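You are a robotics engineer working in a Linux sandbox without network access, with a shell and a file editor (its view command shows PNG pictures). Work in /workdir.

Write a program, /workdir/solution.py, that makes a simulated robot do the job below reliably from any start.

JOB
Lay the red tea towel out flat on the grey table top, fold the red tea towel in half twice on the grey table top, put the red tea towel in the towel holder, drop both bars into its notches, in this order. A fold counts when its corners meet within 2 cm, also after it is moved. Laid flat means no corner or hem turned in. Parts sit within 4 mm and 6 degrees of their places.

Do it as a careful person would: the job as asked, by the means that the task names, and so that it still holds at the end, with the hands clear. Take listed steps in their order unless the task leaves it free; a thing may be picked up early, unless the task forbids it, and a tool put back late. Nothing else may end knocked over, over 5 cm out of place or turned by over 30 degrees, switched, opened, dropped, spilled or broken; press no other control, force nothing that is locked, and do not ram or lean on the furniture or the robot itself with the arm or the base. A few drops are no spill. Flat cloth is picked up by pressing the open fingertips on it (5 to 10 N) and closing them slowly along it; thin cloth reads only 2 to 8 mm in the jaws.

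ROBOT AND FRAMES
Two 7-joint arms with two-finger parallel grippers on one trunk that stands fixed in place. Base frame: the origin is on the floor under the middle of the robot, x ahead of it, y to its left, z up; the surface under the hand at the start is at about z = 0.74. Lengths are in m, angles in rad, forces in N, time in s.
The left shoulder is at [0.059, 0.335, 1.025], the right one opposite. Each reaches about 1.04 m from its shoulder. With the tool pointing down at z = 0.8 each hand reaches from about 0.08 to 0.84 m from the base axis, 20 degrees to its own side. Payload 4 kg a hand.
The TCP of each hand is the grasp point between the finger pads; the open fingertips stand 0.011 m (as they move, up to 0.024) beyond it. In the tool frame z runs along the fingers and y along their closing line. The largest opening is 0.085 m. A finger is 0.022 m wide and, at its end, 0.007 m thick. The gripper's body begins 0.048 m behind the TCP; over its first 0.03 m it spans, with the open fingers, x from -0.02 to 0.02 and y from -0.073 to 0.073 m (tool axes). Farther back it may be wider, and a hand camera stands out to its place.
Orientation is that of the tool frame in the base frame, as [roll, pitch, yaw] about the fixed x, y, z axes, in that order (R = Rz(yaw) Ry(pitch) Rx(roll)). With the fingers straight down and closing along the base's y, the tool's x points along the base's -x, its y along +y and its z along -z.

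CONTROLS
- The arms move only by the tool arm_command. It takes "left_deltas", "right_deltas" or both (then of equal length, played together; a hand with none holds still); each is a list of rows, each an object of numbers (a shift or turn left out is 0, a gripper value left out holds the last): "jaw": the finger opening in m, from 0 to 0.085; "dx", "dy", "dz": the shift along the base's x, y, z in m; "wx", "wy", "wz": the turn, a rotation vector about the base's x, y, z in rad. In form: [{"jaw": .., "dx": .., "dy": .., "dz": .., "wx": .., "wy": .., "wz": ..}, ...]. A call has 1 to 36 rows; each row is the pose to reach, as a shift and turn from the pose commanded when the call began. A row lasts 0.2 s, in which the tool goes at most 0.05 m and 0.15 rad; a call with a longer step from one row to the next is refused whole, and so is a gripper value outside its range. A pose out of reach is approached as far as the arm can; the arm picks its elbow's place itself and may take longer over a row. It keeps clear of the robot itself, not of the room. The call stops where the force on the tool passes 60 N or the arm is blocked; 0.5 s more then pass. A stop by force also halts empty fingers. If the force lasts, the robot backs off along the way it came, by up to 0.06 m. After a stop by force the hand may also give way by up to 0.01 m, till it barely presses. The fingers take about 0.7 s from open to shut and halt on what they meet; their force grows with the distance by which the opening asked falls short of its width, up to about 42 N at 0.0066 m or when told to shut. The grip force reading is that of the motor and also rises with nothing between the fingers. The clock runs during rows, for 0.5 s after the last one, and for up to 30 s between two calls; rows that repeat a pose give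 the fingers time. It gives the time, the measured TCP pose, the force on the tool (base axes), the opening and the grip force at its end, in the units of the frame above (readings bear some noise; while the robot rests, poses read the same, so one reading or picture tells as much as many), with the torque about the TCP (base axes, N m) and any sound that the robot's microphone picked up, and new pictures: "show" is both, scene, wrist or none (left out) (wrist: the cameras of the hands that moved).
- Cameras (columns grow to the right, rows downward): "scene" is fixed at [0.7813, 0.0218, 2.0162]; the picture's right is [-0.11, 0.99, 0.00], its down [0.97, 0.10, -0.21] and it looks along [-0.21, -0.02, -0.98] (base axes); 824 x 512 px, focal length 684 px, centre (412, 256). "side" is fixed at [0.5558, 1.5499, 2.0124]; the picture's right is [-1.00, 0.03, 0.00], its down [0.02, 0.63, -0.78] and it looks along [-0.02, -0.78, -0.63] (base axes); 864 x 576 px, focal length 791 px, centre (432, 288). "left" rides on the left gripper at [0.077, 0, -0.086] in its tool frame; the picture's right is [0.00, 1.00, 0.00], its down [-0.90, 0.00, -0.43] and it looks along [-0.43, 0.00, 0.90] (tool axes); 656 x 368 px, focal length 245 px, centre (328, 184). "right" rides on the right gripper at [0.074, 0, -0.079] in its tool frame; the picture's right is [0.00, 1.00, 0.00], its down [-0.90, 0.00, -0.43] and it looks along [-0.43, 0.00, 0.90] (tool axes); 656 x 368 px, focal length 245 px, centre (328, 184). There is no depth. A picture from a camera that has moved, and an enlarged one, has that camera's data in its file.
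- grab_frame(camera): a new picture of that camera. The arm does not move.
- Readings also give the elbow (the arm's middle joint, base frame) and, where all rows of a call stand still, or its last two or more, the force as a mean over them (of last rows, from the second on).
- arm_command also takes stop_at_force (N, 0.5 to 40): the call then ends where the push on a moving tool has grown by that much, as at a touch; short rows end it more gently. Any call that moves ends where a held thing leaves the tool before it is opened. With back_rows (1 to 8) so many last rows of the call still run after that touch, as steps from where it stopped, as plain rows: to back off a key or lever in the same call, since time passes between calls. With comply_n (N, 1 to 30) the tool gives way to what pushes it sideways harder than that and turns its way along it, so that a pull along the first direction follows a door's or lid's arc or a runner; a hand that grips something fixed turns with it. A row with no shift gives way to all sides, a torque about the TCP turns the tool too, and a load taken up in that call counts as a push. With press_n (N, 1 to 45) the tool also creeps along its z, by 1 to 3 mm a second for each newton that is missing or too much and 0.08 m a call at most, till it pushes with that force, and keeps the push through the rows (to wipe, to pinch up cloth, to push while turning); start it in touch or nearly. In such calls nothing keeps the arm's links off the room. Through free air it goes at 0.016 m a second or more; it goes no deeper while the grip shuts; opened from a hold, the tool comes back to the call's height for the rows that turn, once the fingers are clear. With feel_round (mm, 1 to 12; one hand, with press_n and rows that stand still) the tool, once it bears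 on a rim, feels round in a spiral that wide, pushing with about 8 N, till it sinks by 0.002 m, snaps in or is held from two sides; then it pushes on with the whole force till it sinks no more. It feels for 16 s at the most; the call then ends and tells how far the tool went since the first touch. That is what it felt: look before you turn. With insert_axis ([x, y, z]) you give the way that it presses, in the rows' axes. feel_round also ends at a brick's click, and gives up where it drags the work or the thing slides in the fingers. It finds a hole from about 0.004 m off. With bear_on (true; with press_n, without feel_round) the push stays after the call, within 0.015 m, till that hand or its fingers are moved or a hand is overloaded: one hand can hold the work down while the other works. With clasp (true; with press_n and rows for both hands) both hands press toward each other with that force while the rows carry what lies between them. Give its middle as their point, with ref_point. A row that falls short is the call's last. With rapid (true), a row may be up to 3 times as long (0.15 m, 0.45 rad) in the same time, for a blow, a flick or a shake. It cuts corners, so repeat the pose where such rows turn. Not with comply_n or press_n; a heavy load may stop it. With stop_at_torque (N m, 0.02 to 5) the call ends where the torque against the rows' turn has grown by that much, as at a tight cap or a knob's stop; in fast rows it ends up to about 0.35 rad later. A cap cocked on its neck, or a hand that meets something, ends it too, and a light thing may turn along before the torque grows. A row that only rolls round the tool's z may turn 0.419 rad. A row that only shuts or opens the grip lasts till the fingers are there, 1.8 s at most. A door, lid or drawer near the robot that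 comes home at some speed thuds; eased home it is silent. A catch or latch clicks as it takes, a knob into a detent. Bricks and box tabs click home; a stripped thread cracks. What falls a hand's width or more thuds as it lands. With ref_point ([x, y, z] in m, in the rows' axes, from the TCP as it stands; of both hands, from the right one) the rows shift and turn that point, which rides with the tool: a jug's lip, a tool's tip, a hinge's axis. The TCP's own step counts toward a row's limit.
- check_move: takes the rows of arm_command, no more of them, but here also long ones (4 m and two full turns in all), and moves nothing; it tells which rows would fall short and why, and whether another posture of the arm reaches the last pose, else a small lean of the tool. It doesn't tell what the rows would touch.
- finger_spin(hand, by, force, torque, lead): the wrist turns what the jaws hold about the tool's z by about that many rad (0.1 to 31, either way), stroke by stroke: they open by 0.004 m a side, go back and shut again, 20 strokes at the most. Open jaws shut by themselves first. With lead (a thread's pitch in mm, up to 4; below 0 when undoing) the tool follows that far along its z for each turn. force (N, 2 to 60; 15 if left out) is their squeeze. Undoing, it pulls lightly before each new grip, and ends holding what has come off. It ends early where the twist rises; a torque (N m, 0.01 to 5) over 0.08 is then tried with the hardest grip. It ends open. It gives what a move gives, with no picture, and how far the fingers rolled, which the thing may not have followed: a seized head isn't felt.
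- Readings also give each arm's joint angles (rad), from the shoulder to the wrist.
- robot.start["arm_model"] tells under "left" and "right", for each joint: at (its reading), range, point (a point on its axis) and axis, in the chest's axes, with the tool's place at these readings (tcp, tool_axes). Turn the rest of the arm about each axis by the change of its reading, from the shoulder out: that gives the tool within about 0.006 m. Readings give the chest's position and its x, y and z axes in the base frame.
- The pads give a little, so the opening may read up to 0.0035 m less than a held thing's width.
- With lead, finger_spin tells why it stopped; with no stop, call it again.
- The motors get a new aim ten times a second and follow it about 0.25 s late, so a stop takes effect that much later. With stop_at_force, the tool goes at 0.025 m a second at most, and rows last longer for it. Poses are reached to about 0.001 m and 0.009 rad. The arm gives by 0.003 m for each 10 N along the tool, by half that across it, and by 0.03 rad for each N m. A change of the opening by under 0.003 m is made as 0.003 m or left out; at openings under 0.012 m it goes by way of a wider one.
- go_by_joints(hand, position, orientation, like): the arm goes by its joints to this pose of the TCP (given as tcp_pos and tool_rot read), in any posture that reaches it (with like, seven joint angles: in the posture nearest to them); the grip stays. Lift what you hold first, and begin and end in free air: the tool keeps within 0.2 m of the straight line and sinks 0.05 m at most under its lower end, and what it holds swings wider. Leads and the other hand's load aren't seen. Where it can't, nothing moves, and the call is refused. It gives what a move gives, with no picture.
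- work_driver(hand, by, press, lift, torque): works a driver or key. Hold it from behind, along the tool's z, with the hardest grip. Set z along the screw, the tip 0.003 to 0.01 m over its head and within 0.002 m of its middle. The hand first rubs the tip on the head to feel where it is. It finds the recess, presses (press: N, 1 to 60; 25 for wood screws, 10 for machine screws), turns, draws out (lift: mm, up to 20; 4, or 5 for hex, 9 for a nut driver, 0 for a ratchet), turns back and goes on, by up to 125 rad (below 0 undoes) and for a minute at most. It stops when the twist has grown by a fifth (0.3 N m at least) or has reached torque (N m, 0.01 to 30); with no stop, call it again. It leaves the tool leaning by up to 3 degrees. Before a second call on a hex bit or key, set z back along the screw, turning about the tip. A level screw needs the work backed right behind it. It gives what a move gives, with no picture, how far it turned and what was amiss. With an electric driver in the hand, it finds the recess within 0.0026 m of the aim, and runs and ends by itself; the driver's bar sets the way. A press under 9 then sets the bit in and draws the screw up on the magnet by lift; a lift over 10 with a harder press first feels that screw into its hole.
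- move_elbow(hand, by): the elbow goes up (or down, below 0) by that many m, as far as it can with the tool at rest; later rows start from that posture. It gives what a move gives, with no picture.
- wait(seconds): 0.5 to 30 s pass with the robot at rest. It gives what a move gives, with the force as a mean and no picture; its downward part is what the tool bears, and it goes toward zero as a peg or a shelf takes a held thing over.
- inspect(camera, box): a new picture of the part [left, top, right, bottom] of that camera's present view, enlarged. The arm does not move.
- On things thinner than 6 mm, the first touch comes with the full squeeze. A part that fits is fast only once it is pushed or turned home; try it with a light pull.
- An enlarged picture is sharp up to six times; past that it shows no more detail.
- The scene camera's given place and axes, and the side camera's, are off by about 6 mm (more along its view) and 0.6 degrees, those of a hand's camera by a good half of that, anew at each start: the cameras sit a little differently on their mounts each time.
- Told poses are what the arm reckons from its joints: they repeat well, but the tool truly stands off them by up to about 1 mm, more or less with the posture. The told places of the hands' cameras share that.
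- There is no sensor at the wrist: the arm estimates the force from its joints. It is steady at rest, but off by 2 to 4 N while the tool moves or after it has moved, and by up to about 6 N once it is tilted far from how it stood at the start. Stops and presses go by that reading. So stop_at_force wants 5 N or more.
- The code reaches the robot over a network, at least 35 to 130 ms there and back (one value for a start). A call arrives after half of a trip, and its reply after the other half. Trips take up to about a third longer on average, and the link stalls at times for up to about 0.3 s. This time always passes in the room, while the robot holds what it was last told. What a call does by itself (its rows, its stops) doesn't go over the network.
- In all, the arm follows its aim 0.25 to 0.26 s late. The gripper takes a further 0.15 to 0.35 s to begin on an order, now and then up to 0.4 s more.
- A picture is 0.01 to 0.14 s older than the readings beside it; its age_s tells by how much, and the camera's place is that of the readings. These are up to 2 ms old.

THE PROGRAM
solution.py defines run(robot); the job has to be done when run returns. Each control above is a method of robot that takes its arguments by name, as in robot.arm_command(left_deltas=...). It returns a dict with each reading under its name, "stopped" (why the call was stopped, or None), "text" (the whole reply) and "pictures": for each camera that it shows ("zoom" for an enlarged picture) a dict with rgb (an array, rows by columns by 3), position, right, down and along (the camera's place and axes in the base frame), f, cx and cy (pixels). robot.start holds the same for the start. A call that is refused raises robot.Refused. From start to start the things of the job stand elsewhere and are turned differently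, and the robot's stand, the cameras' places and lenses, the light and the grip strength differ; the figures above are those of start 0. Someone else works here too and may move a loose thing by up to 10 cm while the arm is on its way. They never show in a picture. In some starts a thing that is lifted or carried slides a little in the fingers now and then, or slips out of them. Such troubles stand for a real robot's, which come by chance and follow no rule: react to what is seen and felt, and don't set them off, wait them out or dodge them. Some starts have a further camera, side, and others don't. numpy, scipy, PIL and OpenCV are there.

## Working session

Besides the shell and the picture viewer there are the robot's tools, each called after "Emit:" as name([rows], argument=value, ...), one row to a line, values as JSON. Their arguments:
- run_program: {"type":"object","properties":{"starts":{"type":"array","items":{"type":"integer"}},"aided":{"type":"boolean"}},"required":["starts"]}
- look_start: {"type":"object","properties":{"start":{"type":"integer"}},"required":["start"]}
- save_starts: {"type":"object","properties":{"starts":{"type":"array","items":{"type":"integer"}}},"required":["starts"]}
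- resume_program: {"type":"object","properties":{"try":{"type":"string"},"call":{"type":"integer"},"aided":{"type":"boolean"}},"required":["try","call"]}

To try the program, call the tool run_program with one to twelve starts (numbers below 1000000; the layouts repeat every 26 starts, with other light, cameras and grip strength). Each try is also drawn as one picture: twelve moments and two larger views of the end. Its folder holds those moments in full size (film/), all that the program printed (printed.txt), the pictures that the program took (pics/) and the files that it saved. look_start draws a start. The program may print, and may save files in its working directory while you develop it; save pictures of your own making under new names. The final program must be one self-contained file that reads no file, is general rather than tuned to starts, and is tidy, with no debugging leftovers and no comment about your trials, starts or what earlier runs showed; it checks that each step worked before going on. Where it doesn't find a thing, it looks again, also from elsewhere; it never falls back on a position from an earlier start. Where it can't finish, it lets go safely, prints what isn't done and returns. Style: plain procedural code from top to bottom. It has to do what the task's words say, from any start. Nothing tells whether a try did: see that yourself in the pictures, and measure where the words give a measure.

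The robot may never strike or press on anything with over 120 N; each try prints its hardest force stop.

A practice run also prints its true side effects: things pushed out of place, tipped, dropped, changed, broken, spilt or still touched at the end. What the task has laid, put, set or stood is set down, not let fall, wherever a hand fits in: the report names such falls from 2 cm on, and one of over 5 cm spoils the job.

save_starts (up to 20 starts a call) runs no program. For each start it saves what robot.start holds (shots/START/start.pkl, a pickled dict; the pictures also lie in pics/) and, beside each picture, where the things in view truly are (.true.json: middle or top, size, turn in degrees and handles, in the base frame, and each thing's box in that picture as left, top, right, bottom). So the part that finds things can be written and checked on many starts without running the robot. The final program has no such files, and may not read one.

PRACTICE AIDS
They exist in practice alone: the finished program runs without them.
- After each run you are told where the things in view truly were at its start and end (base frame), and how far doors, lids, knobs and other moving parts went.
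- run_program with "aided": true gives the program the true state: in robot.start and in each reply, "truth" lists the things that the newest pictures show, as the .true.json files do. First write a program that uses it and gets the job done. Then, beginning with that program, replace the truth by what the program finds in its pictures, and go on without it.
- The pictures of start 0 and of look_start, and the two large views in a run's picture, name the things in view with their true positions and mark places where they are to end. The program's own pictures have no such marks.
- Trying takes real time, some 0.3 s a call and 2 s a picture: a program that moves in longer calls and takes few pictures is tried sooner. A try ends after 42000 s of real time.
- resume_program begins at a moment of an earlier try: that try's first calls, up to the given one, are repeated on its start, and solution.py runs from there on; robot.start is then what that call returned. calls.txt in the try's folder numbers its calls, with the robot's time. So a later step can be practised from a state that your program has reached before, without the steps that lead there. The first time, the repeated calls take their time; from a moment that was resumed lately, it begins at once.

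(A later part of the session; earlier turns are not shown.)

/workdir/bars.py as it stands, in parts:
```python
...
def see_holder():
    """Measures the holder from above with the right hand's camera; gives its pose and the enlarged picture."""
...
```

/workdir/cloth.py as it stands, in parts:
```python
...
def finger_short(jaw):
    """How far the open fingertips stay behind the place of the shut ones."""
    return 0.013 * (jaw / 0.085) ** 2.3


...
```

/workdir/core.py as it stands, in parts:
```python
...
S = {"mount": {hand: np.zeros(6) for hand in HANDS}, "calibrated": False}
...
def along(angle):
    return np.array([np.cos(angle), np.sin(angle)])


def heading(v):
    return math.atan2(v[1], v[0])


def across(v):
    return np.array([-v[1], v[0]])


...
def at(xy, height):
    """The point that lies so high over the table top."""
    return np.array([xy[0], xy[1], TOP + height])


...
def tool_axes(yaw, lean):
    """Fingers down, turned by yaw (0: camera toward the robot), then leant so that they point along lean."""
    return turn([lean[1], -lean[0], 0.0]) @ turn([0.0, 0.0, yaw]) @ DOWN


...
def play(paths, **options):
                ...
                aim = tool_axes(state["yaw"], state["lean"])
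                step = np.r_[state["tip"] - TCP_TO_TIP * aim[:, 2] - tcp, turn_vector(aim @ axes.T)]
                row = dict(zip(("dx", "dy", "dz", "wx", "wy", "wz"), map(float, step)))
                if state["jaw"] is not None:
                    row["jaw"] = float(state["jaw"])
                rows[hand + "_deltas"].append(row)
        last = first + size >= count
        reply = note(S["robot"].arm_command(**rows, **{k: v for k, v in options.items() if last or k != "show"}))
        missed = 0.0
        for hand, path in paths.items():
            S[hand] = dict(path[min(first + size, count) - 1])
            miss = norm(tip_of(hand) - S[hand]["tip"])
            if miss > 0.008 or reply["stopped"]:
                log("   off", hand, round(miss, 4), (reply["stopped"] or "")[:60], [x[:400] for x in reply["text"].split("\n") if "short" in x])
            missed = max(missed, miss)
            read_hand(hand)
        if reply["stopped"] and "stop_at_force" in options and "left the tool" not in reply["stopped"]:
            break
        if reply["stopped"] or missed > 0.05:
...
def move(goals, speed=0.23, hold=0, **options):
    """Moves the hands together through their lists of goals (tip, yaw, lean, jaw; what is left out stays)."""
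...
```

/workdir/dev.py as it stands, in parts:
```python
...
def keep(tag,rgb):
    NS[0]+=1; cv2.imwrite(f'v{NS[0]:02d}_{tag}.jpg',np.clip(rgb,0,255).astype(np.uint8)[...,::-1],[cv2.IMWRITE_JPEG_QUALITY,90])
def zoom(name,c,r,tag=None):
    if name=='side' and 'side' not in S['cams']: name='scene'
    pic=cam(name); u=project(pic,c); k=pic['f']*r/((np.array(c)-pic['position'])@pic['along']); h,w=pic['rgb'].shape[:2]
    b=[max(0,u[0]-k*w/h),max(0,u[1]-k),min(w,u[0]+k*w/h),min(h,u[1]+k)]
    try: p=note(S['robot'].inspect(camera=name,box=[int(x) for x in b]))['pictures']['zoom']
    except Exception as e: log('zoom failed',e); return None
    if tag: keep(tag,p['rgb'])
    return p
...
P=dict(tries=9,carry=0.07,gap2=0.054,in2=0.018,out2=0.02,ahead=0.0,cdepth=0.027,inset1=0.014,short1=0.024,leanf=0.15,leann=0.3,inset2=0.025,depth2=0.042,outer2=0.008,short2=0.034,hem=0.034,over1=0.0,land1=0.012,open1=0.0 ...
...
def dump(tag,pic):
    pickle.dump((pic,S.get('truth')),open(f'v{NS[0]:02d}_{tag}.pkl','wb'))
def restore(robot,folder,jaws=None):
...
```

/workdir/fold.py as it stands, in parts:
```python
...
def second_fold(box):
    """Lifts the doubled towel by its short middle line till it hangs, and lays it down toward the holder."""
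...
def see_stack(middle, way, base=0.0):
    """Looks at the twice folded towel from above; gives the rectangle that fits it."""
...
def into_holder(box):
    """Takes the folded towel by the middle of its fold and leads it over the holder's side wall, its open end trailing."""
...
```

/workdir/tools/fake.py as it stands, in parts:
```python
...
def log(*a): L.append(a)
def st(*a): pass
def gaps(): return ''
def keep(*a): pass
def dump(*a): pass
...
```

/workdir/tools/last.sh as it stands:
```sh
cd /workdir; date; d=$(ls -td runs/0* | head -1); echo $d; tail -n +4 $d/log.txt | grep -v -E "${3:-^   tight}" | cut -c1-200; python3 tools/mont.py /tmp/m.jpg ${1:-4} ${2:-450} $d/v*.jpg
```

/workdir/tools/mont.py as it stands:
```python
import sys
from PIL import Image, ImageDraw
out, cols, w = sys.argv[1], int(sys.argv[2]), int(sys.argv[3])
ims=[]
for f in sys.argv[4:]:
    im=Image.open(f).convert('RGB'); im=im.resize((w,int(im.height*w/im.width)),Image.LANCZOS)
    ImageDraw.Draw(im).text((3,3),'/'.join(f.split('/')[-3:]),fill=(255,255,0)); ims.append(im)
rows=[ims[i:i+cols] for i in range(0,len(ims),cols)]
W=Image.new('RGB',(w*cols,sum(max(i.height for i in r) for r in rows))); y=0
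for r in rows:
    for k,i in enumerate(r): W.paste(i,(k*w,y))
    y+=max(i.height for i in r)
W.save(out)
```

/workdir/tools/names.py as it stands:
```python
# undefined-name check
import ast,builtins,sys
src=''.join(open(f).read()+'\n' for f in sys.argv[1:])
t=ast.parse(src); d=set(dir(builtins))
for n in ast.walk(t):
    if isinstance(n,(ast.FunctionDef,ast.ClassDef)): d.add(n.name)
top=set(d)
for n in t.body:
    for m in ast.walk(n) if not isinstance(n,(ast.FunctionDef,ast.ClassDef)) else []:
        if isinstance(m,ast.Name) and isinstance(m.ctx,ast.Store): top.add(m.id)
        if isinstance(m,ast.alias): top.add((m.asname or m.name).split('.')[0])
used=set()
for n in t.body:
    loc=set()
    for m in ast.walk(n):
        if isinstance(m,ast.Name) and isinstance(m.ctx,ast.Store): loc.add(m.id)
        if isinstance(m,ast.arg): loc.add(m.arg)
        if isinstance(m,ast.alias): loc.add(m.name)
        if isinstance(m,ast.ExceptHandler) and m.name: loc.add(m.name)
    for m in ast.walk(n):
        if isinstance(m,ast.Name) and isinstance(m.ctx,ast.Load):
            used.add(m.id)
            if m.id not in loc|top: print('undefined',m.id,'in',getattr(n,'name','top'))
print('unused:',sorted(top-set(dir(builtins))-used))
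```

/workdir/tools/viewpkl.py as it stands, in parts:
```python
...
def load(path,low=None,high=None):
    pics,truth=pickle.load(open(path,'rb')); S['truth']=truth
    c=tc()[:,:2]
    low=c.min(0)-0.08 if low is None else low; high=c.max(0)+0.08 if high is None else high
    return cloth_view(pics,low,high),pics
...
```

```bash
cd /workdir; bash tools/last.sh 4 480
```

```text
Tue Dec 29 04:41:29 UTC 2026
runs/037_start13
[shut] t=213.5 real=81 l:[0.525, 0.39, 0.839] y180 w=0.0543 F=[-1.8, -0.5, 0.8] r:[0.386, 0.192, 0.743] y360 w=0.0069 F=[-2.6, 1.7, 8.5]
       [[0.358, 0.422, 0.754], [0.363, 0.419, 0.75], [0.356, -0.038, 0.741], [0.356, -0.033, 0.743]] 0.48 0.759 
[shut] t=223.8 real=153 l:[0.528, 0.19, 0.742] y180 w=0.0036 F=[-1.3, 1.0, 8.7] r:[0.387, 0.191, 0.746] y360 w=0.0039 F=[-0.6, 0.6, 5.8]
       [[0.391, 0.418, 0.754], [0.395, 0.413, 0.75], [0.384, -0.033, 0.741], [0.384, -0.029, 0.743]] 0.46 0.77 
[fold2] t=225.9 real=172 l:[0.521, 0.19, 0.804] y180 w=0.0036 F=[0.2, -0.7, -0.1] r:[0.385, 0.189, 0.806] y360 w=0.0039 F=[-1.0, 0.8, -0.6]
       [[0.387, 0.395, 0.754], [0.391, 0.39, 0.75], [0.39, -0.015, 0.741], [0.39, -0.01, 0.743]] 0.41 0.831 
gaps [0.008, 0.005, 0.405, 0.405, 0.41, 0.4]
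[fold2] t=229.2 real=204 l:[0.556, 0.3, 1.005] y180 w=0.0036 F=[-0.8, 0.4, 0.0] r:[0.418, 0.3, 1.004] y360 w=0.0039 F=[-2.9, -0.2, -1.5]
       [[0.417, 0.305, 0.774], [0.434, 0.305, 0.773], [0.433, 0.298, 0.77], [0.433, 0.296, 0.773]] 0.05 1.032 
gaps [0.017, 0.004, 0.018, 0.008, 0.018, 0.009]
[fold2] t=233.2 real=243 l:[0.604, -0.043, 0.753] y180 w=0.0036 F=[-0.6, 0.9, 2.7] r:[0.467, -0.042, 0.753] y360 w=0.0045 F=[-1.0, 1.9, 1.9]
       [[0.47, 0.189, 0.755], [0.48, 0.182, 0.752], [0.474, 0.185, 0.748], [0.472, 0.173, 0.745]] 0.24 0.78 
gaps [0.013, 0.013, 0.019, 0.008, 0.009, 0.014]
FOLD2
[done] t=242.9 real=277 l:[0.42, 0.379, 0.942] y180 w=0.0297 F=[-0.8, 0.1, -0.4] r:[0.42, -0.141, 0.94] y180 w=0.0303 F=[-2.6, 0.6, -2.0]
       [[0.47, 0.189, 0.755], [0.48, 0.182, 0.752], [0.473, 0.185, 0.748], [0.472, 0.174, 0.745]] 0.26 0.765 
gaps [0.013, 0.011, 0.018, 0.009, 0.009, 0.013]
gaps [0.013, 0.011, 0.018, 0.009, 0.009, 0.013]
box [0.543, 0.058] -96.4 0.2523 0.1784 0.0029 0.0025 [0.003, 0.001, 0.001, 0.002] [0.257, 0.182] free 1.0
```

View /tmp/m.jpg

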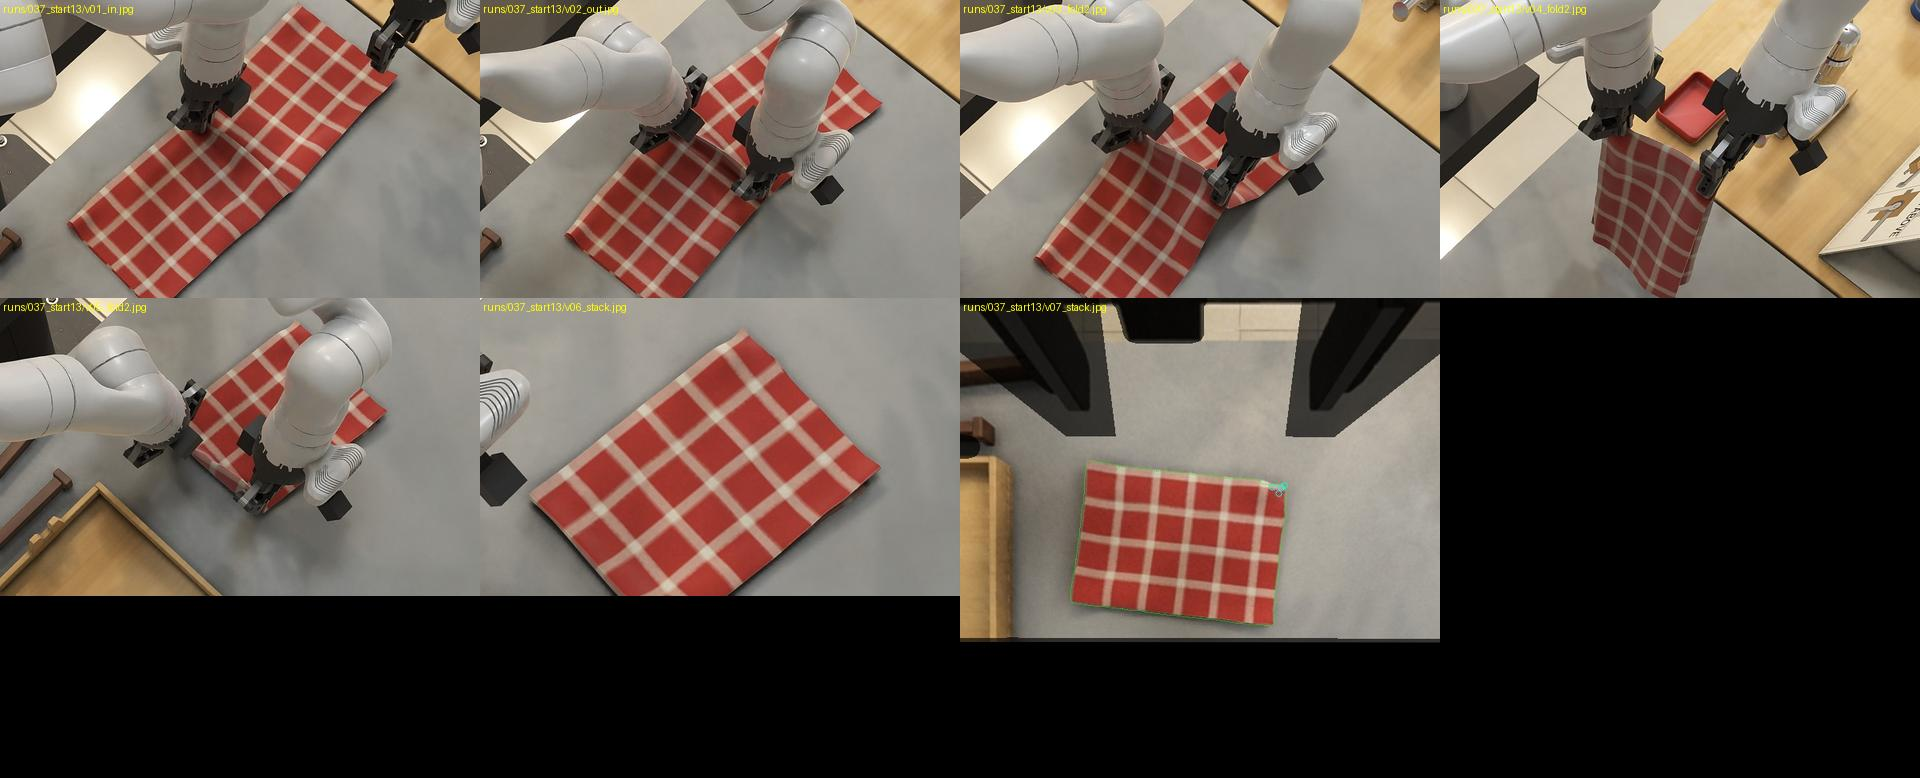

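```bash
cd /workdir
cat > solution.py <<'EOF'
for f in ('core','find','cloth','fold','bars','main','dev','exp'): exec(open(f'/workdir/{f}.py').read())
def run(robot):
    restore(robot,'030_start13'); P['ahead']=0.55
    try:
        guess=second_fold(BOX13); log('FOLD2'); st('done'); log('gaps',gaps())
        see_holder()
        box=see_stack(*guess); P['snaps']=1
        into_holder(box); log('IN')
        see_stack(S['holder'][:2],along(S['holder'][2]-math.pi/2),0.008); st('in')
    except (Trouble,Retry) as why: log('TROUBLE',why)
EOF
sed -i 's/^def keep(\*a): pass/P["ahead"]=0.55\ndef keep(*a): pass/' tools/fake.py; python3 tools/fake.py | sed 's/.*f2:/f2:/' | cut -c1-100
```

```text
f2:g12 r0.5 l0.8 lk:g159 r2.3 l0.0 in:g178 r2.4 l0.0 wall off 0.001 max 0.012 end [ 0.001 -0.003] -9
f2:g12 r0.6 l0.8 lk:g360 r2.5 l0.2 in:g379 r2.4 l0.1 wall off 0.001 max 0.016 end [-0.001 -0.003] -9
f2:g12 r0.6 l0.8 lk:g287 r2.5 l0.0 in:g306 r2.4 l0.0 wall off 0.001 max 0.013 end [-0.001 -0.003] -9
f2:g12 r0.4 l0.8 lk:g200 r2.4 l0.0 in:g217 r2.5 l0.0 wall off 0.001 max 0.016 end [ 0.002 -0.003] -9
f2:g12 r0.4 l0.8 lk:g163 r2.4 l0.1 in:g181 r2.5 l0.1 wall off -0.003 max 0.042 end [ 0.01  -0.002] -
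f2:g12 r0.4 l0.8 lk:g159 r2.4 l0.0 in:g178 r2.4 l0.0 wall off 0.001 max 0.013 end [-0.001 -0.002] -9
f2:g12 r0.4 l0.8 lk:g249 r2.6 l0.1 in:g268 r2.6 l0.1 wall off 0.003 max 0.032 end [-0.002 -0.001] -9
f2:g12 r0.3 l0.8 lk:g174 r2.5 l0.1 in:g193 r2.5 l0.0 wall off 0.001 max 0.032 end [ 0.005 -0.001] -9
f2:g12 r0.3 l0.8 lk:g199 r2.5 l0.0 in:g216 r2.5 l0.0 wall off 0.002 max 0.016 end [ 0.    -0.002] -9
f2:g12 r0.3 l0.8 lk:g189 r2.5 l0.0 in:g208 r2.5 l0.0 wall off 0.001 max 0.013 end [-0.001 -0.003] -9
f2:g12 r0.2 l0.8 lk:g157 r2.5 l0.2 in:g177 r2.5 l0.1 wall off 0.004 max 0.042 end [-0.002 -0.002] -9
f2:g12 r0.2 l0.8 lk:g177 r2.5 l0.0 in:g196 r2.5 l0.0 wall off 0.001 max 0.013 end [-0.001 -0.003] -9
f2:g12 r0.3 l0.8 lk:g157 r2.5 l0.1 in:g177 r2.5 l0.0 wall off 0.005 max 0.042 end [ 0.001 -0.001] -9
```

Emit:
resume_program(try="030_start13", call=64, aided=true)

```text
start 13: the program ran to its end; ended at 232 s after 9 calls; force stops 0; side effects: red towel is still touched; picture: runs/038_start13/film.png
truly, at the start (base frame, m): red tea towel middle [0.476, 0.128, 0.765], its own corners [[0.43, 0.209, 0.746], [0.386, 0.098, 0.741], [0.46, 0.003, 0.782], [0.596, 0.232, 0.741]], 19% lying open; grey table top top [0.628, -0.024, 0.74], turned -90.0 degrees; towel holder top [0.568, -0.324, 0.748], turned -90.0 degrees; dark wooden bar middle [0.334, -0.237, 0.751], turned 6.0 degrees; dark wooden bar middle [0.403, -0.319, 0.751], turned -180.0 degrees; towel holder middle [0.568, -0.324, 0.77], turned -90.0 degrees
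truly, at the end (base frame, m): red tea towel middle [0.533, 0.084, 0.75], its own corners [[0.458, 0.208, 0.759], [0.468, 0.201, 0.752], [0.461, 0.203, 0.749], [0.461, 0.195, 0.746]], 22% lying open; grey table top top [0.628, -0.024, 0.74], turned -90.0 degrees; towel holder top [0.568, -0.324, 0.748], turned -90.0 degrees; dark wooden bar middle [0.334, -0.237, 0.751], turned 6.0 degrees; dark wooden bar middle [0.403, -0.319, 0.751], turned -180.0 degrees; towel holder middle [0.568, -0.324, 0.77], turned -90.0 degrees
```

```bash
cd /workdir; bash tools/last.sh 3 560
```

```text
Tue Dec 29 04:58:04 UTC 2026
runs/038_start13
[shut] t=213.5 real=87 l:[0.525, 0.39, 0.839] y180 w=0.0543 F=[-1.8, -0.5, 0.8] r:[0.386, 0.192, 0.743] y360 w=0.0069 F=[-2.6, 1.7, 8.5]
       [[0.358, 0.422, 0.754], [0.363, 0.419, 0.75], [0.356, -0.038, 0.741], [0.356, -0.033, 0.743]] 0.48 0.759 
[shut] t=223.3 real=170 l:[0.527, 0.189, 0.742] y180 w=0.0036 F=[-1.3, -0.9, 8.6] r:[0.387, 0.191, 0.746] y360 w=0.0039 F=[-1.0, 1.0, 7.0]
       [[0.392, 0.418, 0.754], [0.397, 0.414, 0.75], [0.383, -0.033, 0.741], [0.383, -0.028, 0.743]] 0.45 0.77 
[fold2] t=225.3 real=192 l:[0.522, 0.19, 0.805] y180 w=0.0036 F=[-0.7, 0.0, -0.6] r:[0.385, 0.189, 0.805] y360 w=0.0039 F=[-1.2, 0.7, -1.3]
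       [[0.388, 0.395, 0.754], [0.392, 0.39, 0.75], [0.388, -0.014, 0.741], [0.388, -0.009, 0.743]] 0.41 0.833 
gaps [0.008, 0.005, 0.404, 0.404, 0.409, 0.399]
[fold2] t=228.3 real=221 l:[0.556, 0.299, 1.005] y180 w=0.0036 F=[-2.1, -0.9, 0.3] r:[0.417, 0.299, 1.005] y360 w=0.0039 F=[-0.4, -0.4, -1.3]
       [[0.417, 0.314, 0.775], [0.432, 0.313, 0.774], [0.431, 0.308, 0.771], [0.431, 0.305, 0.774]] 0.05 1.033 
gaps [0.015, 0.004, 0.017, 0.006, 0.016, 0.008]
   off left 0.0506 stopped in row 16 (right hand): the arm was blocked (upper a []
   off right 0.0526 stopped in row 16 (right hand): the arm was blocked (upper a []
TROUBLE stopped in row 16 (right hand): the arm was blocked (upper arm on something outside); the commanded pose is now the measured oneTraceback (most recent call last):
  File "/workdir/tools/mont.py", line 6, in <module>
    im=Image.open(f).convert('RGB'); im=im.resize((w,int(im.height*w/im.width)),Image.LANCZOS)
       ~~~~~~~~~~^^^
    fp = builtins.open(filename, "rb")
FileNotFoundError: [Errno 2] No such file or directory: 'runs/038_start13/v*.jpg'
```

View /tmp/m.jpg

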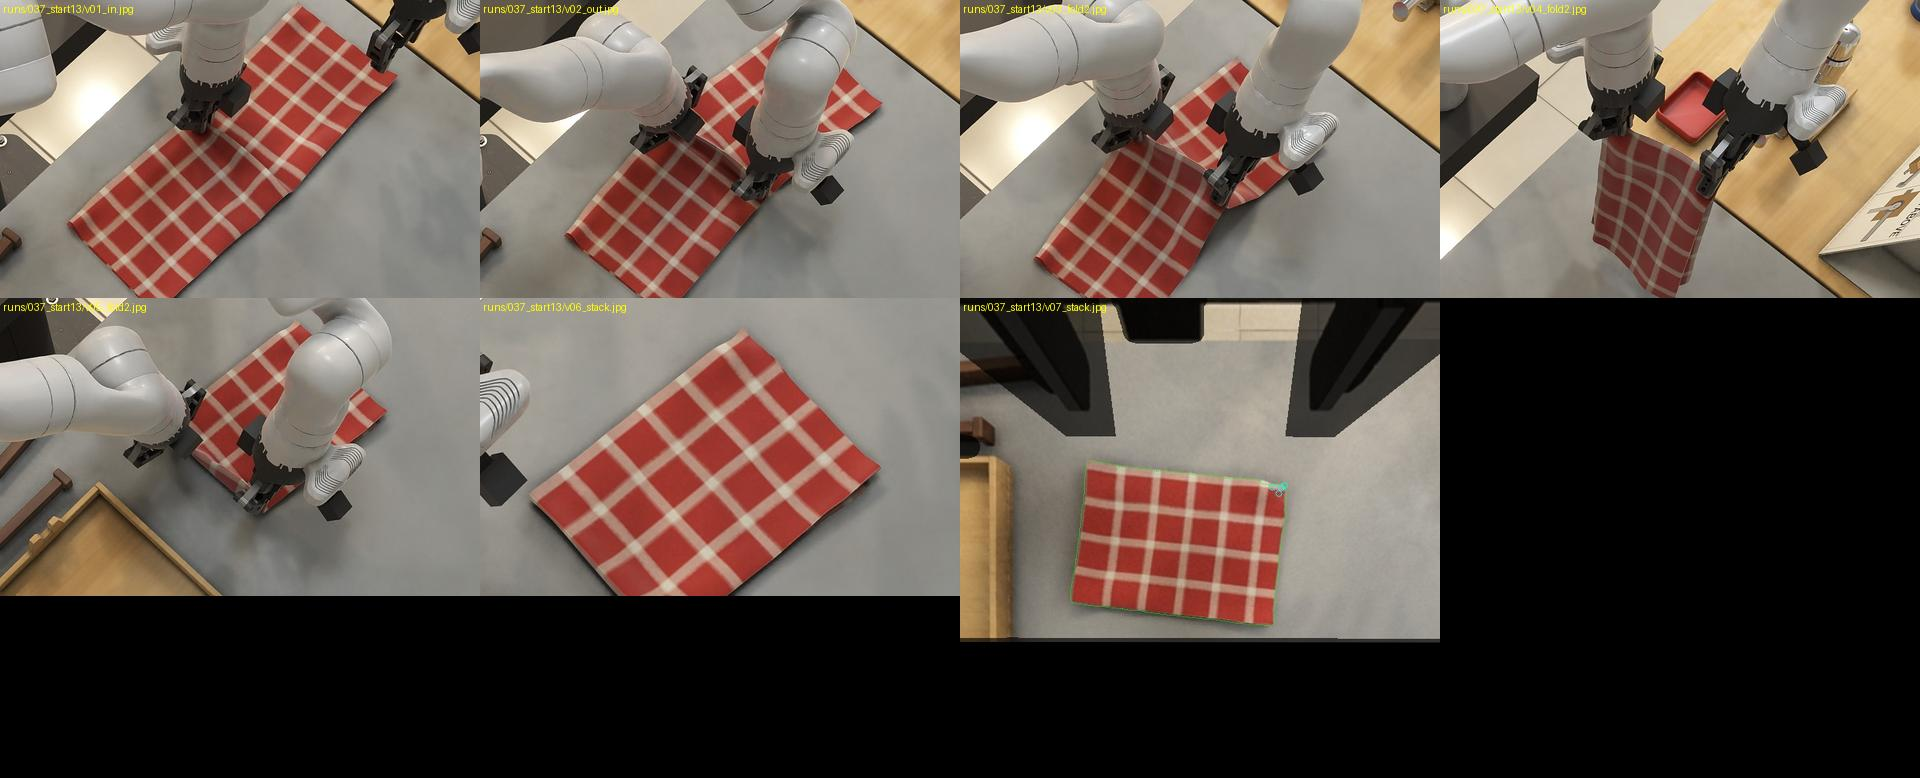

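View /workdir/runs/038_start13/film.png

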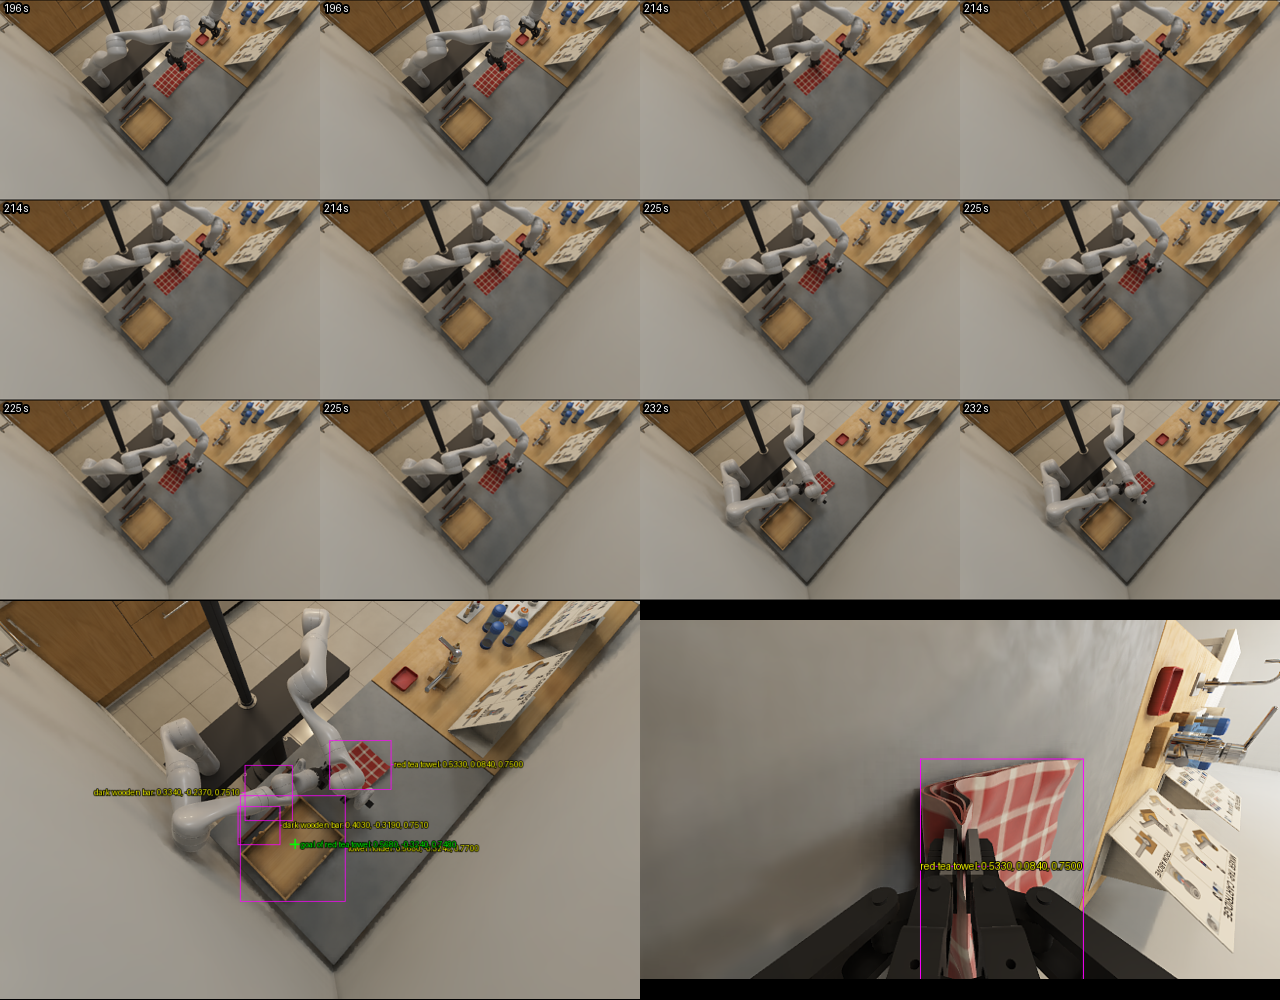

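```bash
cd /workdir; tail -4 runs/038_start13/calls.txt | cut -c1-600; ls runs/038_start13 runs/038_start13/film
```

```text
70 223.3 s arm_command
71 225.3 s arm_command
72 228.3 s arm_command
73 232.1 s arm_command
runs/038_start13:
calls.txt
film
film.png
log.txt
pics
printed.txt
solution.py

runs/038_start13/film:
00_196s.png
01_196s.png
02_214s.png
03_214s.png
04_214s.png
05_214s.png
06_225s.png
07_225s.png
08_225s.png
09_225s.png
10_232s.png
11_232s.png
```

```bash
cd /workdir; python3 - <<'EOF'
import pickle,numpy as np,glob
s=pickle.load(open('shots/13/start.pkl','rb'))
print(s.keys())
for h in ('left','right'):
    m=s['arm_model'][h]
    print(h, m.keys() if isinstance(m,dict) else type(m))
    for k,v in m.items():
        if isinstance(v,list) and isinstance(v[0],dict):
            for j in v: print('  ',j)
        else: print('  ',k,v)
for i in range(20):
    s=pickle.load(open(f'shots/{i}/start.pkl','rb'))
    print(i,s['right_tcp_pos'],s['right_elbow'],s['right_joint angles'],'|',s['left_tcp_pos'],s['left_elbow'])
EOF
grep -h -A3 "joint 1" runs/030_start4/log.txt | cut -c1-420 | head -8
```

```text
dict_keys(['stopped', 'text', 'time_s', 'left_tcp_pos', 'left_tool_rot', 'left_contact_force', 'left_moment', 'left_width', 'left_grasp_force', 'left_joint angles', 'left_elbow', 'right_tcp_pos', 'right_tool_rot', 'right_contact_force', 'right_moment', 'right_width', 'right_grasp_force', 'right_joint angles', 'right_elbow', 'chest position', 'chest axes', 'pictures', 'arm_model'])
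left dict_keys(['at', 'range', 'point', 'axis', 'slides', 'tcp', 'tool_axes'])
   at [0.05655, 0.59219, -0.63321, 1.2877, 0.34418, 1.36764, 2.46545]
   range [[-3.05433, 3.05433], [-2.19911, 2.19911], [-3.05433, 3.05433], [0.03491, 2.53073], [-3.05433, 3.05433], [-2.04204, 2.04204], [-3.05433, 3.05433]]
   point [[0.06, 0.33, -0.1284], [0.0603, 0.3354, 0.0], [0.1779, 0.3351, 0.1746], [0.2918, 0.3235, 0.3512], [0.4477, 0.1909, 0.3116], [0.5286, 0.1259, 0.2903], [0.5287, 0.1256, 0.1229]]
   axis [[0.0, 0.0, -1.0], [0.0565, 0.9984, 0.0], [0.5573, -0.0316, 0.8297], [0.5358, 0.777, -0.3304], [0.7647, -0.6125, -0.2003], [0.6252, 0.7805, 0.0003], [0.0013, -0.0007, -1.0]]
   slides [False, False, False, False, False, False, False]
   tcp [0.5289, 0.1255, -0.0192]
   tool_axes [[-1.0, -0.0009, -0.0013], [-0.0009, 1.0, -0.0007], [0.0013, -0.0007, -1.0]]
right dict_keys(['at', 'range', 'point', 'axis', 'slides', 'tcp', 'tool_axes'])
   at [-0.64699, 0.38607, -1.37008, 1.55299, 0.38013, 1.51093, 2.41117]
   range [[-3.05433, 3.05433], [-2.19911, 2.19911], [-3.05433, 3.05433], [0.03491, 2.53073], [-3.05433, 3.05433], [-2.04204, 2.04204], [-3.05433, 3.05433]]
   point [[0.06, -0.33, -0.1284], [0.0568, -0.3343, 0.0], [0.1161, -0.3871, 0.1949], [0.1755, -0.4304, 0.3922], [0.3265, -0.287, 0.3823], [0.4052, -0.2162, 0.3761], [0.4054, -0.2162, 0.2086]]
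   axis [[0.0, 0.0, 1.0], [0.6028, 0.7979, 0.0], [-0.3004, 0.2269, -0.9264], [-0.6041, 0.7063, 0.3689], [-0.7433, -0.6664, 0.0587], [-0.6676, 0.7445, -0.0016], [-0.0019, 0.0004, 1.0]]
   slides [False, False, False, False, False, False, False]
   tcp [0.4056, -0.2162, 0.0666]
   tool_axes [[-1.0, -0.0005, -0.0019], [-0.0005, 1.0, -0.0004], [0.0019, -0.0004, -1.0]]
0 [0.4749, -0.2624, 1.0245] [0.21, -0.4149, 1.409] [-0.469, 0.435, -0.93, 1.562, 0.356, 1.325, 2.641] | [0.4327, 0.1556, 1.0969] [0.2, 0.3661, 1.4199]
1 [0.2072, -0.782, 1.024] [0.162, -0.479, 1.4049] [-0.941, 0.436, 0.496, 1.412, -0.208, 1.346, -1.698] | [0.3746, -0.0308, 1.0478] [0.1688, 0.201, 1.41]
2 [0.4342, -0.5398, 1.1103] [0.2041, -0.3251, 1.4201] [0.086, 0.337, 0.885, 1.349, -0.258, 1.574, -2.37] | [0.5434, -0.0093, 1.0768] [0.301, 0.1849, 1.338]
3 [0.4938, -0.5673, 1.0186] [0.2599, -0.3668, 1.393] [-0.154, 0.496, 0.579, 1.356, -0.272, 1.368, -2.409] | [0.3747, -0.0303, 1.1081] [0.1741, 0.2122, 1.412]
4 [0.4535, -0.6005, 1.0436] [0.231, -0.384, 1.4049] [-0.272, 0.433, 0.527, 1.358, -0.216, 1.407, -2.347] | [0.3763, -0.0111, 1.0945] [0.1691, 0.2249, 1.4169]
5 [0.4235, -0.1788, 1.0683] [0.1741, -0.3639, 1.428] [-0.225, 0.297, -0.827, 1.536, 0.22, 1.405, 2.525] | [0.4438, 0.1197, 1.0795] [0.1939, 0.307, 1.423]
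6 [0.5053, -0.1981, 1.0504] [0.2539, -0.383, 1.395] [-0.23, 0.508, -0.862, 1.351, 0.38, 1.452, 2.531] | [0.5174, 0.1637, 1.0359] [0.2632, 0.341, 1.393]
7 [0.4535, -0.5585, 1.0559] [0.214, -0.36, 1.415] [-0.155, 0.374, 0.559, 1.407, -0.197, 1.415, -2.429] | [0.5437, 0.0102, 1.0862] [0.294, 0.1971, 1.3481]
8 [0.4371, -0.6058, 1.0469] [0.2151, -0.3899, 1.4109] [-0.333, 0.4, 0.461, 1.384, -0.176, 1.398, -2.347] | [0.3761, 0.0128, 1.0102] [0.171, 0.2301, 1.4181]
9 [0.4304, -0.4564, 1.0716] [0.161, -0.301, 1.4321] [0.354, 0.241, 0.883, 1.58, -0.188, 1.408, -2.595] | [0.3741, -0.0415, 1.0893] [0.1679, 0.1962, 1.4091]
10 [0.512, -0.3361, 1.0367] [0.2342, -0.1949, 1.3838] [0.703, 0.536, 1.187, 1.478, -0.496, 1.461, -2.653] | [0.5138, 0.1769, 1.0414] [0.2689, 0.371, 1.3881]
11 [0.4744, -0.5266, 1.0764] [0.2349, -0.3229, 1.4071] [0.082, 0.419, 0.833, 1.346, -0.304, 1.506, -2.414] | [0.4538, -0.0737, 1.0983] [0.2289, 0.1419, 1.3611]
12 [0.4867, -0.2425, 1.0043] [0.2428, -0.4248, 1.3921] [-0.442, 0.524, -1.007, 1.56, 0.454, 1.309, 2.517] | [0.5092, 0.1902, 1.0263] [0.2639, 0.3801, 1.3889]
13 [0.4057, -0.216, 1.0913] [0.1759, -0.4302, 1.4171] [-0.648, 0.386, -1.37, 1.553, 0.38, 1.511, 2.41] | [0.5289, 0.1256, 1.0056] [0.2921, 0.3239, 1.3761]
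14 [0.4591, -0.2902, 1.0267] [0.1879, -0.4301, 1.413] [-0.611, 0.41, -1.014, 1.614, 0.358, 1.318, 2.686] | [0.5277, 0.1286, 1.0325] [0.293, 0.3362, 1.3749]
15 [0.4549, -0.2969, 1.1065] [0.1921, -0.468, 1.4001] [-0.756, 0.485, -1.358, 1.414, 0.471, 1.614, 2.588] | [0.4561, 0.0619, 1.1102] [0.2159, 0.2649, 1.41]
16 [0.4122, -0.2042, 1.0926] [0.166, -0.3978, 1.427] [-0.499, 0.316, -1.136, 1.522, 0.284, 1.487, 2.499] | [0.4302, 0.1618, 1.0578] [0.179, 0.34, 1.428]
17 [0.3366, -0.4744, 1.0085] [0.084, -0.3371, 1.4451] [-0.038, 0.049, 0.473, 1.941, -0.024, 1.155, -2.62] | [0.3755, -0.008, 1.0928] [0.168, 0.227, 1.418]
18 [0.4146, -0.1988, 1.1068] [0.1828, -0.4121, 1.4191] [-0.52, 0.372, -1.26, 1.468, 0.354, 1.555, 2.417] | [0.5052, 0.1984, 1.0547] [0.2321, 0.348, 1.4081]
19 [0.427, -0.1711, 1.0684] [0.18, -0.3601, 1.4269] [-0.188, 0.309, -0.806, 1.518, 0.223, 1.408, 2.51] | [0.4196, 0.1884, 1.0718] [0.152, 0.3461, 1.4351]
   off right 0.2709  ['right hand out of reach, approached as far as the arm can: row 12 (row 12: joint 1, 6 at its end (1 is at the shoulder); short by 0.045 m and 0.07 rad)']
again: a hand fell short of its goal
[survey] t=128.3 real=914 l:[0.501, -0.027, 1.102] y90 w=0.0851 F=[-1.3, 1.2, -0.8] r:[0.5, -0.34, 1.104] y270 w=0.0848 F=[-0.4, 1.3, -0.1]
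       [[0.513, -0.19, 0.741], [0.434, -0.264, 0.741], [0.617, -0.191, 0.741], [0.686, -0.157, 0.76]] 0.23 0.817 
--
   off right 0.2716  ['right hand out of reach, approached as far as the arm can: row 12 (row 12: joint 1, 6 at its end (1 is at the shoulder); short by 0.045 m and 0.052 rad)']
again: a hand fell short of its goal
[survey] t=157.0 real=1075 l:[0.5, -0.027, 1.104] y90 w=0.0851 F=[-0.9, -0.7, 0.5] r:[0.5, -0.339, 1.103] y270 w=0.0848 F=[-1.0, 0.4, 1.5]
```

```bash
cd /workdir; grep -l "something outside" runs/*/log.txt; tail -12 runs/037_start13/calls.txt | tr '\n' ';'
python3 - <<'EOF'
s=open('core.py').read()
s=s.replace('''        missed = 0.0
        for hand, path in paths.items():''','''        missed = 0.0
        trace(rows, options)
        for hand, path in paths.items():''')
open('core.py','w').write(s)
s=open('dev.py').read()
s+='''TR=[]
def trace(rows,options):
    n=S['now']; TR.append((rows,{k:v for k,v in options.items()},{k:v for k,v in n.items() if k.endswith(('angles','elbow','tcp_pos','tool_rot')) or k=='time_s'}))
    pickle.dump(TR,open('joints.pkl','wb'))
'''
open('dev.py','w').write(s)
s=open('tools/fake.py').read()
s=s.replace('P["ahead"]=0.55\n','def trace(*a): pass\n')
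open('tools/fake.py','w').write(s)
EOF
cat > solution.py <<'EOF'
for f in ('core','find','cloth','fold','bars','main','dev','exp'): exec(open(f'/workdir/{f}.py').read())
def side_look(box,tag,base=0.0):
    way=box['way']; hem=-across(way) if across(way)[0]>0 else across(way)
    spot=box['middle']+way*0.11+hem*0.09
    axes=tool_axes(0.0+math.pi,(0,0))
    r=move({'right':{'tip':at(spot+[-0.02,0.0],0.07),'yaw':1.5*math.pi,'lean':(0,0),'jaw':0.085}},show='wrist'); keep(tag,r['pictures']['right']['rgb'])
def pat(box,side,base=0.0,back=0.008):
    way=box['way']; xy=box['middle']+way*(box['length']/2-back)+across(way)*side
    yaw=heading(way)+1.5*math.pi+math.pi/2
    move({'right':[{'tip':at(xy,0.07),'yaw':yaw,'lean':(0,0),'jaw':0.07},{'tip':at(xy,base+0.03-finger_short(0.07))}]})
    move({'right':{'tip':at(xy+way*0.004,base+0.006-finger_short(0.07))}},speed=0.03); st('pat'); log('gaps',gaps())
    move({'right':{'tip':at(xy,0.07)}}); st('up'); log('gaps',gaps())
def run(robot):
    restore(robot,'030_start13')
    box=dict(middle=np.array([.543,.058]),way=along(math.radians(-96.4)),length=.2523,breadth=.1784)
    try:
        pat(box,-0.035); pat(box,0.035)
        zoom('scene',at(box['middle'],0),0.15,'patted')
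        see_holder()
        box=see_stack(box['middle'],box['way']); P['snaps']=1
        into_holder(box); log('IN'); st('in'); log('gaps',gaps())
        box=see_stack(S['holder'][:2],along(S['holder'][2]-math.pi/2),0.008)
        pat(box,-0.035,0.008)
    except (Trouble,Retry) as why: log('TROUBLE',why)
EOF
python3 tools/names.py core.py find.py cloth.py fold.py bars.py main.py dev.py exp.py solution.py | cut -c1-100
```

```text
runs/023_start13/log.txt
runs/038_start13/log.txt
72 223.8 s arm_command;73 223.9 s inspect;74 225.9 s arm_command;75 226.0 s inspect;76 229.2 s arm_command;77 229.3 s inspect;78 233.2 s arm_command;79 233.3 s inspect;80 236.9 s arm_command;81 242.9 s arm_command;82 243.0 s inspect;83 245.2 s arm_command;unused: ['BOX13', 'START', 'begin', 'drop_bars', 'find_holder', 'find_zone', 'first_fold', 'fold2_po
```

```bash
cd /workdir; grep -B2 -A2 "something outside" runs/023_start13/log.txt | cut -c1-250
```

```text
bar [0.398, -0.39, 1.571, 0.0] [0.3963, -0.3839, 1.5689, -0.0001] ('bar', 44, 44, 0.00025) [([0.303, -0.241, 0.753], -177.0, 90), ([0.396, -0.383, 0.751], 180.0, 0)]
plan 4.7105 3.146 -0.04 0.0
   off right 0.0787 stopped in row 13 (right hand): the arm was blocked (upper arm on something outside); the commanded pose is now the measured one []
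again: stopped in row 13 (right hand): the arm was blocked (upper arm on something outside); the commanded pose is now the measured one
holder [0.57, -0.326, 0.0, 0.0] [0.5681, -0.3242, 0.0041, -0.0001] ('holder', 112, 112, 1e-05) [([0.568, -0.324, 0.77], -90.0, 0)]
seated? None ('holder', 112, 112, 1e-05)
```

Emit:
resume_program(try="037_start13", call=83, aided=true)

```text
start 13: the program ran to its end; ended at 285 s after 22 calls; force stops 0; side effects: none; picture: runs/039_start13/film.png
truly, at the start (base frame, m): red tea towel middle [0.476, 0.128, 0.765], its own corners [[0.43, 0.209, 0.746], [0.386, 0.098, 0.741], [0.46, 0.003, 0.782], [0.596, 0.232, 0.741]], 19% lying open; grey table top top [0.628, -0.024, 0.74], turned -90.0 degrees; towel holder top [0.568, -0.324, 0.748], turned -90.0 degrees; dark wooden bar middle [0.334, -0.237, 0.751], turned 6.0 degrees; dark wooden bar middle [0.403, -0.319, 0.751], turned -180.0 degrees; towel holder middle [0.568, -0.324, 0.77], turned -90.0 degrees
truly, at the end (base frame, m): red tea towel middle [0.569, -0.305, 0.752], its own corners [[0.488, -0.183, 0.764], [0.497, -0.186, 0.76], [0.488, -0.184, 0.753], [0.49, -0.185, 0.751]], 26% lying open; grey table top top [0.628, -0.024, 0.74], turned -90.0 degrees; towel holder top [0.568, -0.324, 0.748], turned -90.0 degrees; dark wooden bar middle [0.334, -0.237, 0.751], turned 6.0 degrees; dark wooden bar middle [0.403, -0.319, 0.751], turned -180.0 degrees; towel holder middle [0.568, -0.324, 0.77], turned -90.0 degrees; scrap dish middle [0.393, 0.584, 0.751], turned -90.0 degrees; tap handle middle [0.478, 0.724, 0.892], turned -90.0 degrees; ribbed cover nut middle [0.518, 0.724, 0.852], turned -90.0 degrees
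```

```bash
cd /workdir; bash tools/last.sh 4 480
```

```text
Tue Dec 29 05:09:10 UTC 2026
runs/039_start13
[pat] t=250.8 real=317 l:[0.42, 0.379, 0.942] y180 w=0.0297 F=[-0.2, -0.2, 0.3] r:[0.495, -0.059, 0.739] y264 w=0.0705 F=[-1.2, -0.4, 2.5]
       [[0.469, 0.188, 0.755], [0.48, 0.182, 0.751], [0.473, 0.185, 0.747], [0.472, 0.174, 0.745]] 0.26 0.758 
gaps [0.013, 0.011, 0.017, 0.009, 0.009, 0.013]
[up] t=252.6 real=324 l:[0.42, 0.379, 0.942] y180 w=0.0297 F=[1.0, 0.1, 0.2] r:[0.494, -0.056, 0.808] y264 w=0.0699 F=[-1.3, 0.6, -0.7]
       [[0.469, 0.188, 0.755], [0.48, 0.182, 0.751], [0.473, 0.185, 0.747], [0.472, 0.174, 0.745]] 0.26 0.758 
gaps [0.013, 0.011, 0.017, 0.009, 0.009, 0.013]
[pat] t=255.7 real=333 l:[0.42, 0.379, 0.942] y180 w=0.0297 F=[0.4, 1.0, 0.4] r:[0.564, -0.068, 0.739] y264 w=0.0699 F=[-1.4, 1.9, 3.2]
       [[0.469, 0.187, 0.756], [0.48, 0.182, 0.752], [0.474, 0.185, 0.748], [0.472, 0.173, 0.746]] 0.26 0.758 
gaps [0.013, 0.012, 0.017, 0.008, 0.01, 0.013]
[up] t=256.7 real=339 l:[0.42, 0.379, 0.942] y180 w=0.0297 F=[0.5, 1.0, -0.2] r:[0.564, -0.063, 0.809] y264 w=0.0699 F=[-0.1, 0.2, -2.4]
       [[0.469, 0.188, 0.756], [0.48, 0.182, 0.752], [0.473, 0.185, 0.748], [0.472, 0.174, 0.745]] 0.26 0.758 
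gaps [0.013, 0.011, 0.018, 0.009, 0.009, 0.013]
holder [0.568, -0.322, 0.0, 0.0] [0.568, -0.323, 0.0048, -0.003] ('holder', 112, 112, 1e-05) [([0.568, -0.324, 0.77], -90.0, 0)]
gaps [0.013, 0.011, 0.018, 0.009, 0.009, 0.013]
box [0.543, 0.057] -96.3 0.2527 0.1783 0.0035 0.0033 [0.003, 0.002, 0.002, 0.003] [0.257, 0.183] free 1.0
[shut] t=269.0 real=396 l:[0.42, 0.379, 0.942] y180 w=0.0297 F=[0.5, 0.2, -0.1] r:[0.534, -0.042, 0.744] y174 w=0.0045 F=[-1.3, -2.9, 9.1]
       [[0.469, 0.189, 0.756], [0.48, 0.184, 0.752], [0.473, 0.188, 0.747], [0.472, 0.176, 0.745]] 0.25 0.766 
[carry] t=270.2 real=413 l:[0.42, 0.379, 0.942] y180 w=0.0297 F=[0.5, 0.1, -0.1] r:[0.541, -0.06, 0.78] y177 w=0.0039 F=[-0.6, 1.2, -2.0]
       [[0.465, 0.166, 0.756], [0.476, 0.162, 0.752], [0.469, 0.165, 0.748], [0.469, 0.154, 0.745]] 0.24 0.795 
gaps [0.012, 0.011, 0.017, 0.009, 0.009, 0.013]
[carry] t=273.0 real=437 l:[0.42, 0.379, 0.942] y180 w=0.0297 F=[0.7, 0.2, 0.0] r:[0.573, -0.207, 0.81] y185 w=0.0039 F=[-0.3, 0.5, -1.3]
       [[0.473, -0.001, 0.756], [0.484, -0.004, 0.752], [0.477, -0.001, 0.748], [0.478, -0.012, 0.746]] 0.23 0.825 
gaps [0.012, 0.011, 0.016, 0.009, 0.009, 0.012]
[carry] t=276.7 real=476 l:[0.42, 0.379, 0.942] y180 w=0.0297 F=[0.7, 0.3, 0.0] r:[0.57, -0.417, 0.765] y181 w=0.0039 F=[-1.3, 2.0, -0.8]
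       [[0.488, -0.184, 0.764], [0.497, -0.186, 0.76], [0.488, -0.184, 0.753], [0.49, -0.185, 0.751]] 0.25 0.78 
gaps [0.01, 0.003, 0.013, 0.012, 0.011, 0.011]
IN
[in] t=279.2 real=491 l:[0.42, 0.379, 0.942] y180 w=0.0297 F=[0.6, 0.3, 0.1] r:[0.57, -0.417, 0.841] y181 w=0.03 F=[-1.3, -0.2, -0.4]
       [[0.488, -0.183, 0.764], [0.497, -0.186, 0.76], [0.488, -0.184, 0.753], [0.49, -0.185, 0.751]] 0.26 0.764 
gaps [0.01, 0.003, 0.013, 0.012, 0.011, 0.011]
gaps [0.01, 0.003, 0.013, 0.012, 0.011, 0.011]
box [0.573, -0.307] -91.9 0.2499 0.1768 0.0026 0.0033 [0.001, 0.001, 0.002, 0.004] [0.254, 0.181] free 1.0
   off right 0.0719 stopped in row 12 (right hand): the arm was blocked (upper a []
TROUBLE stopped in row 12 (right hand): the arm was blocked (upper arm on something outside); the commanded pose is now the measured one
```

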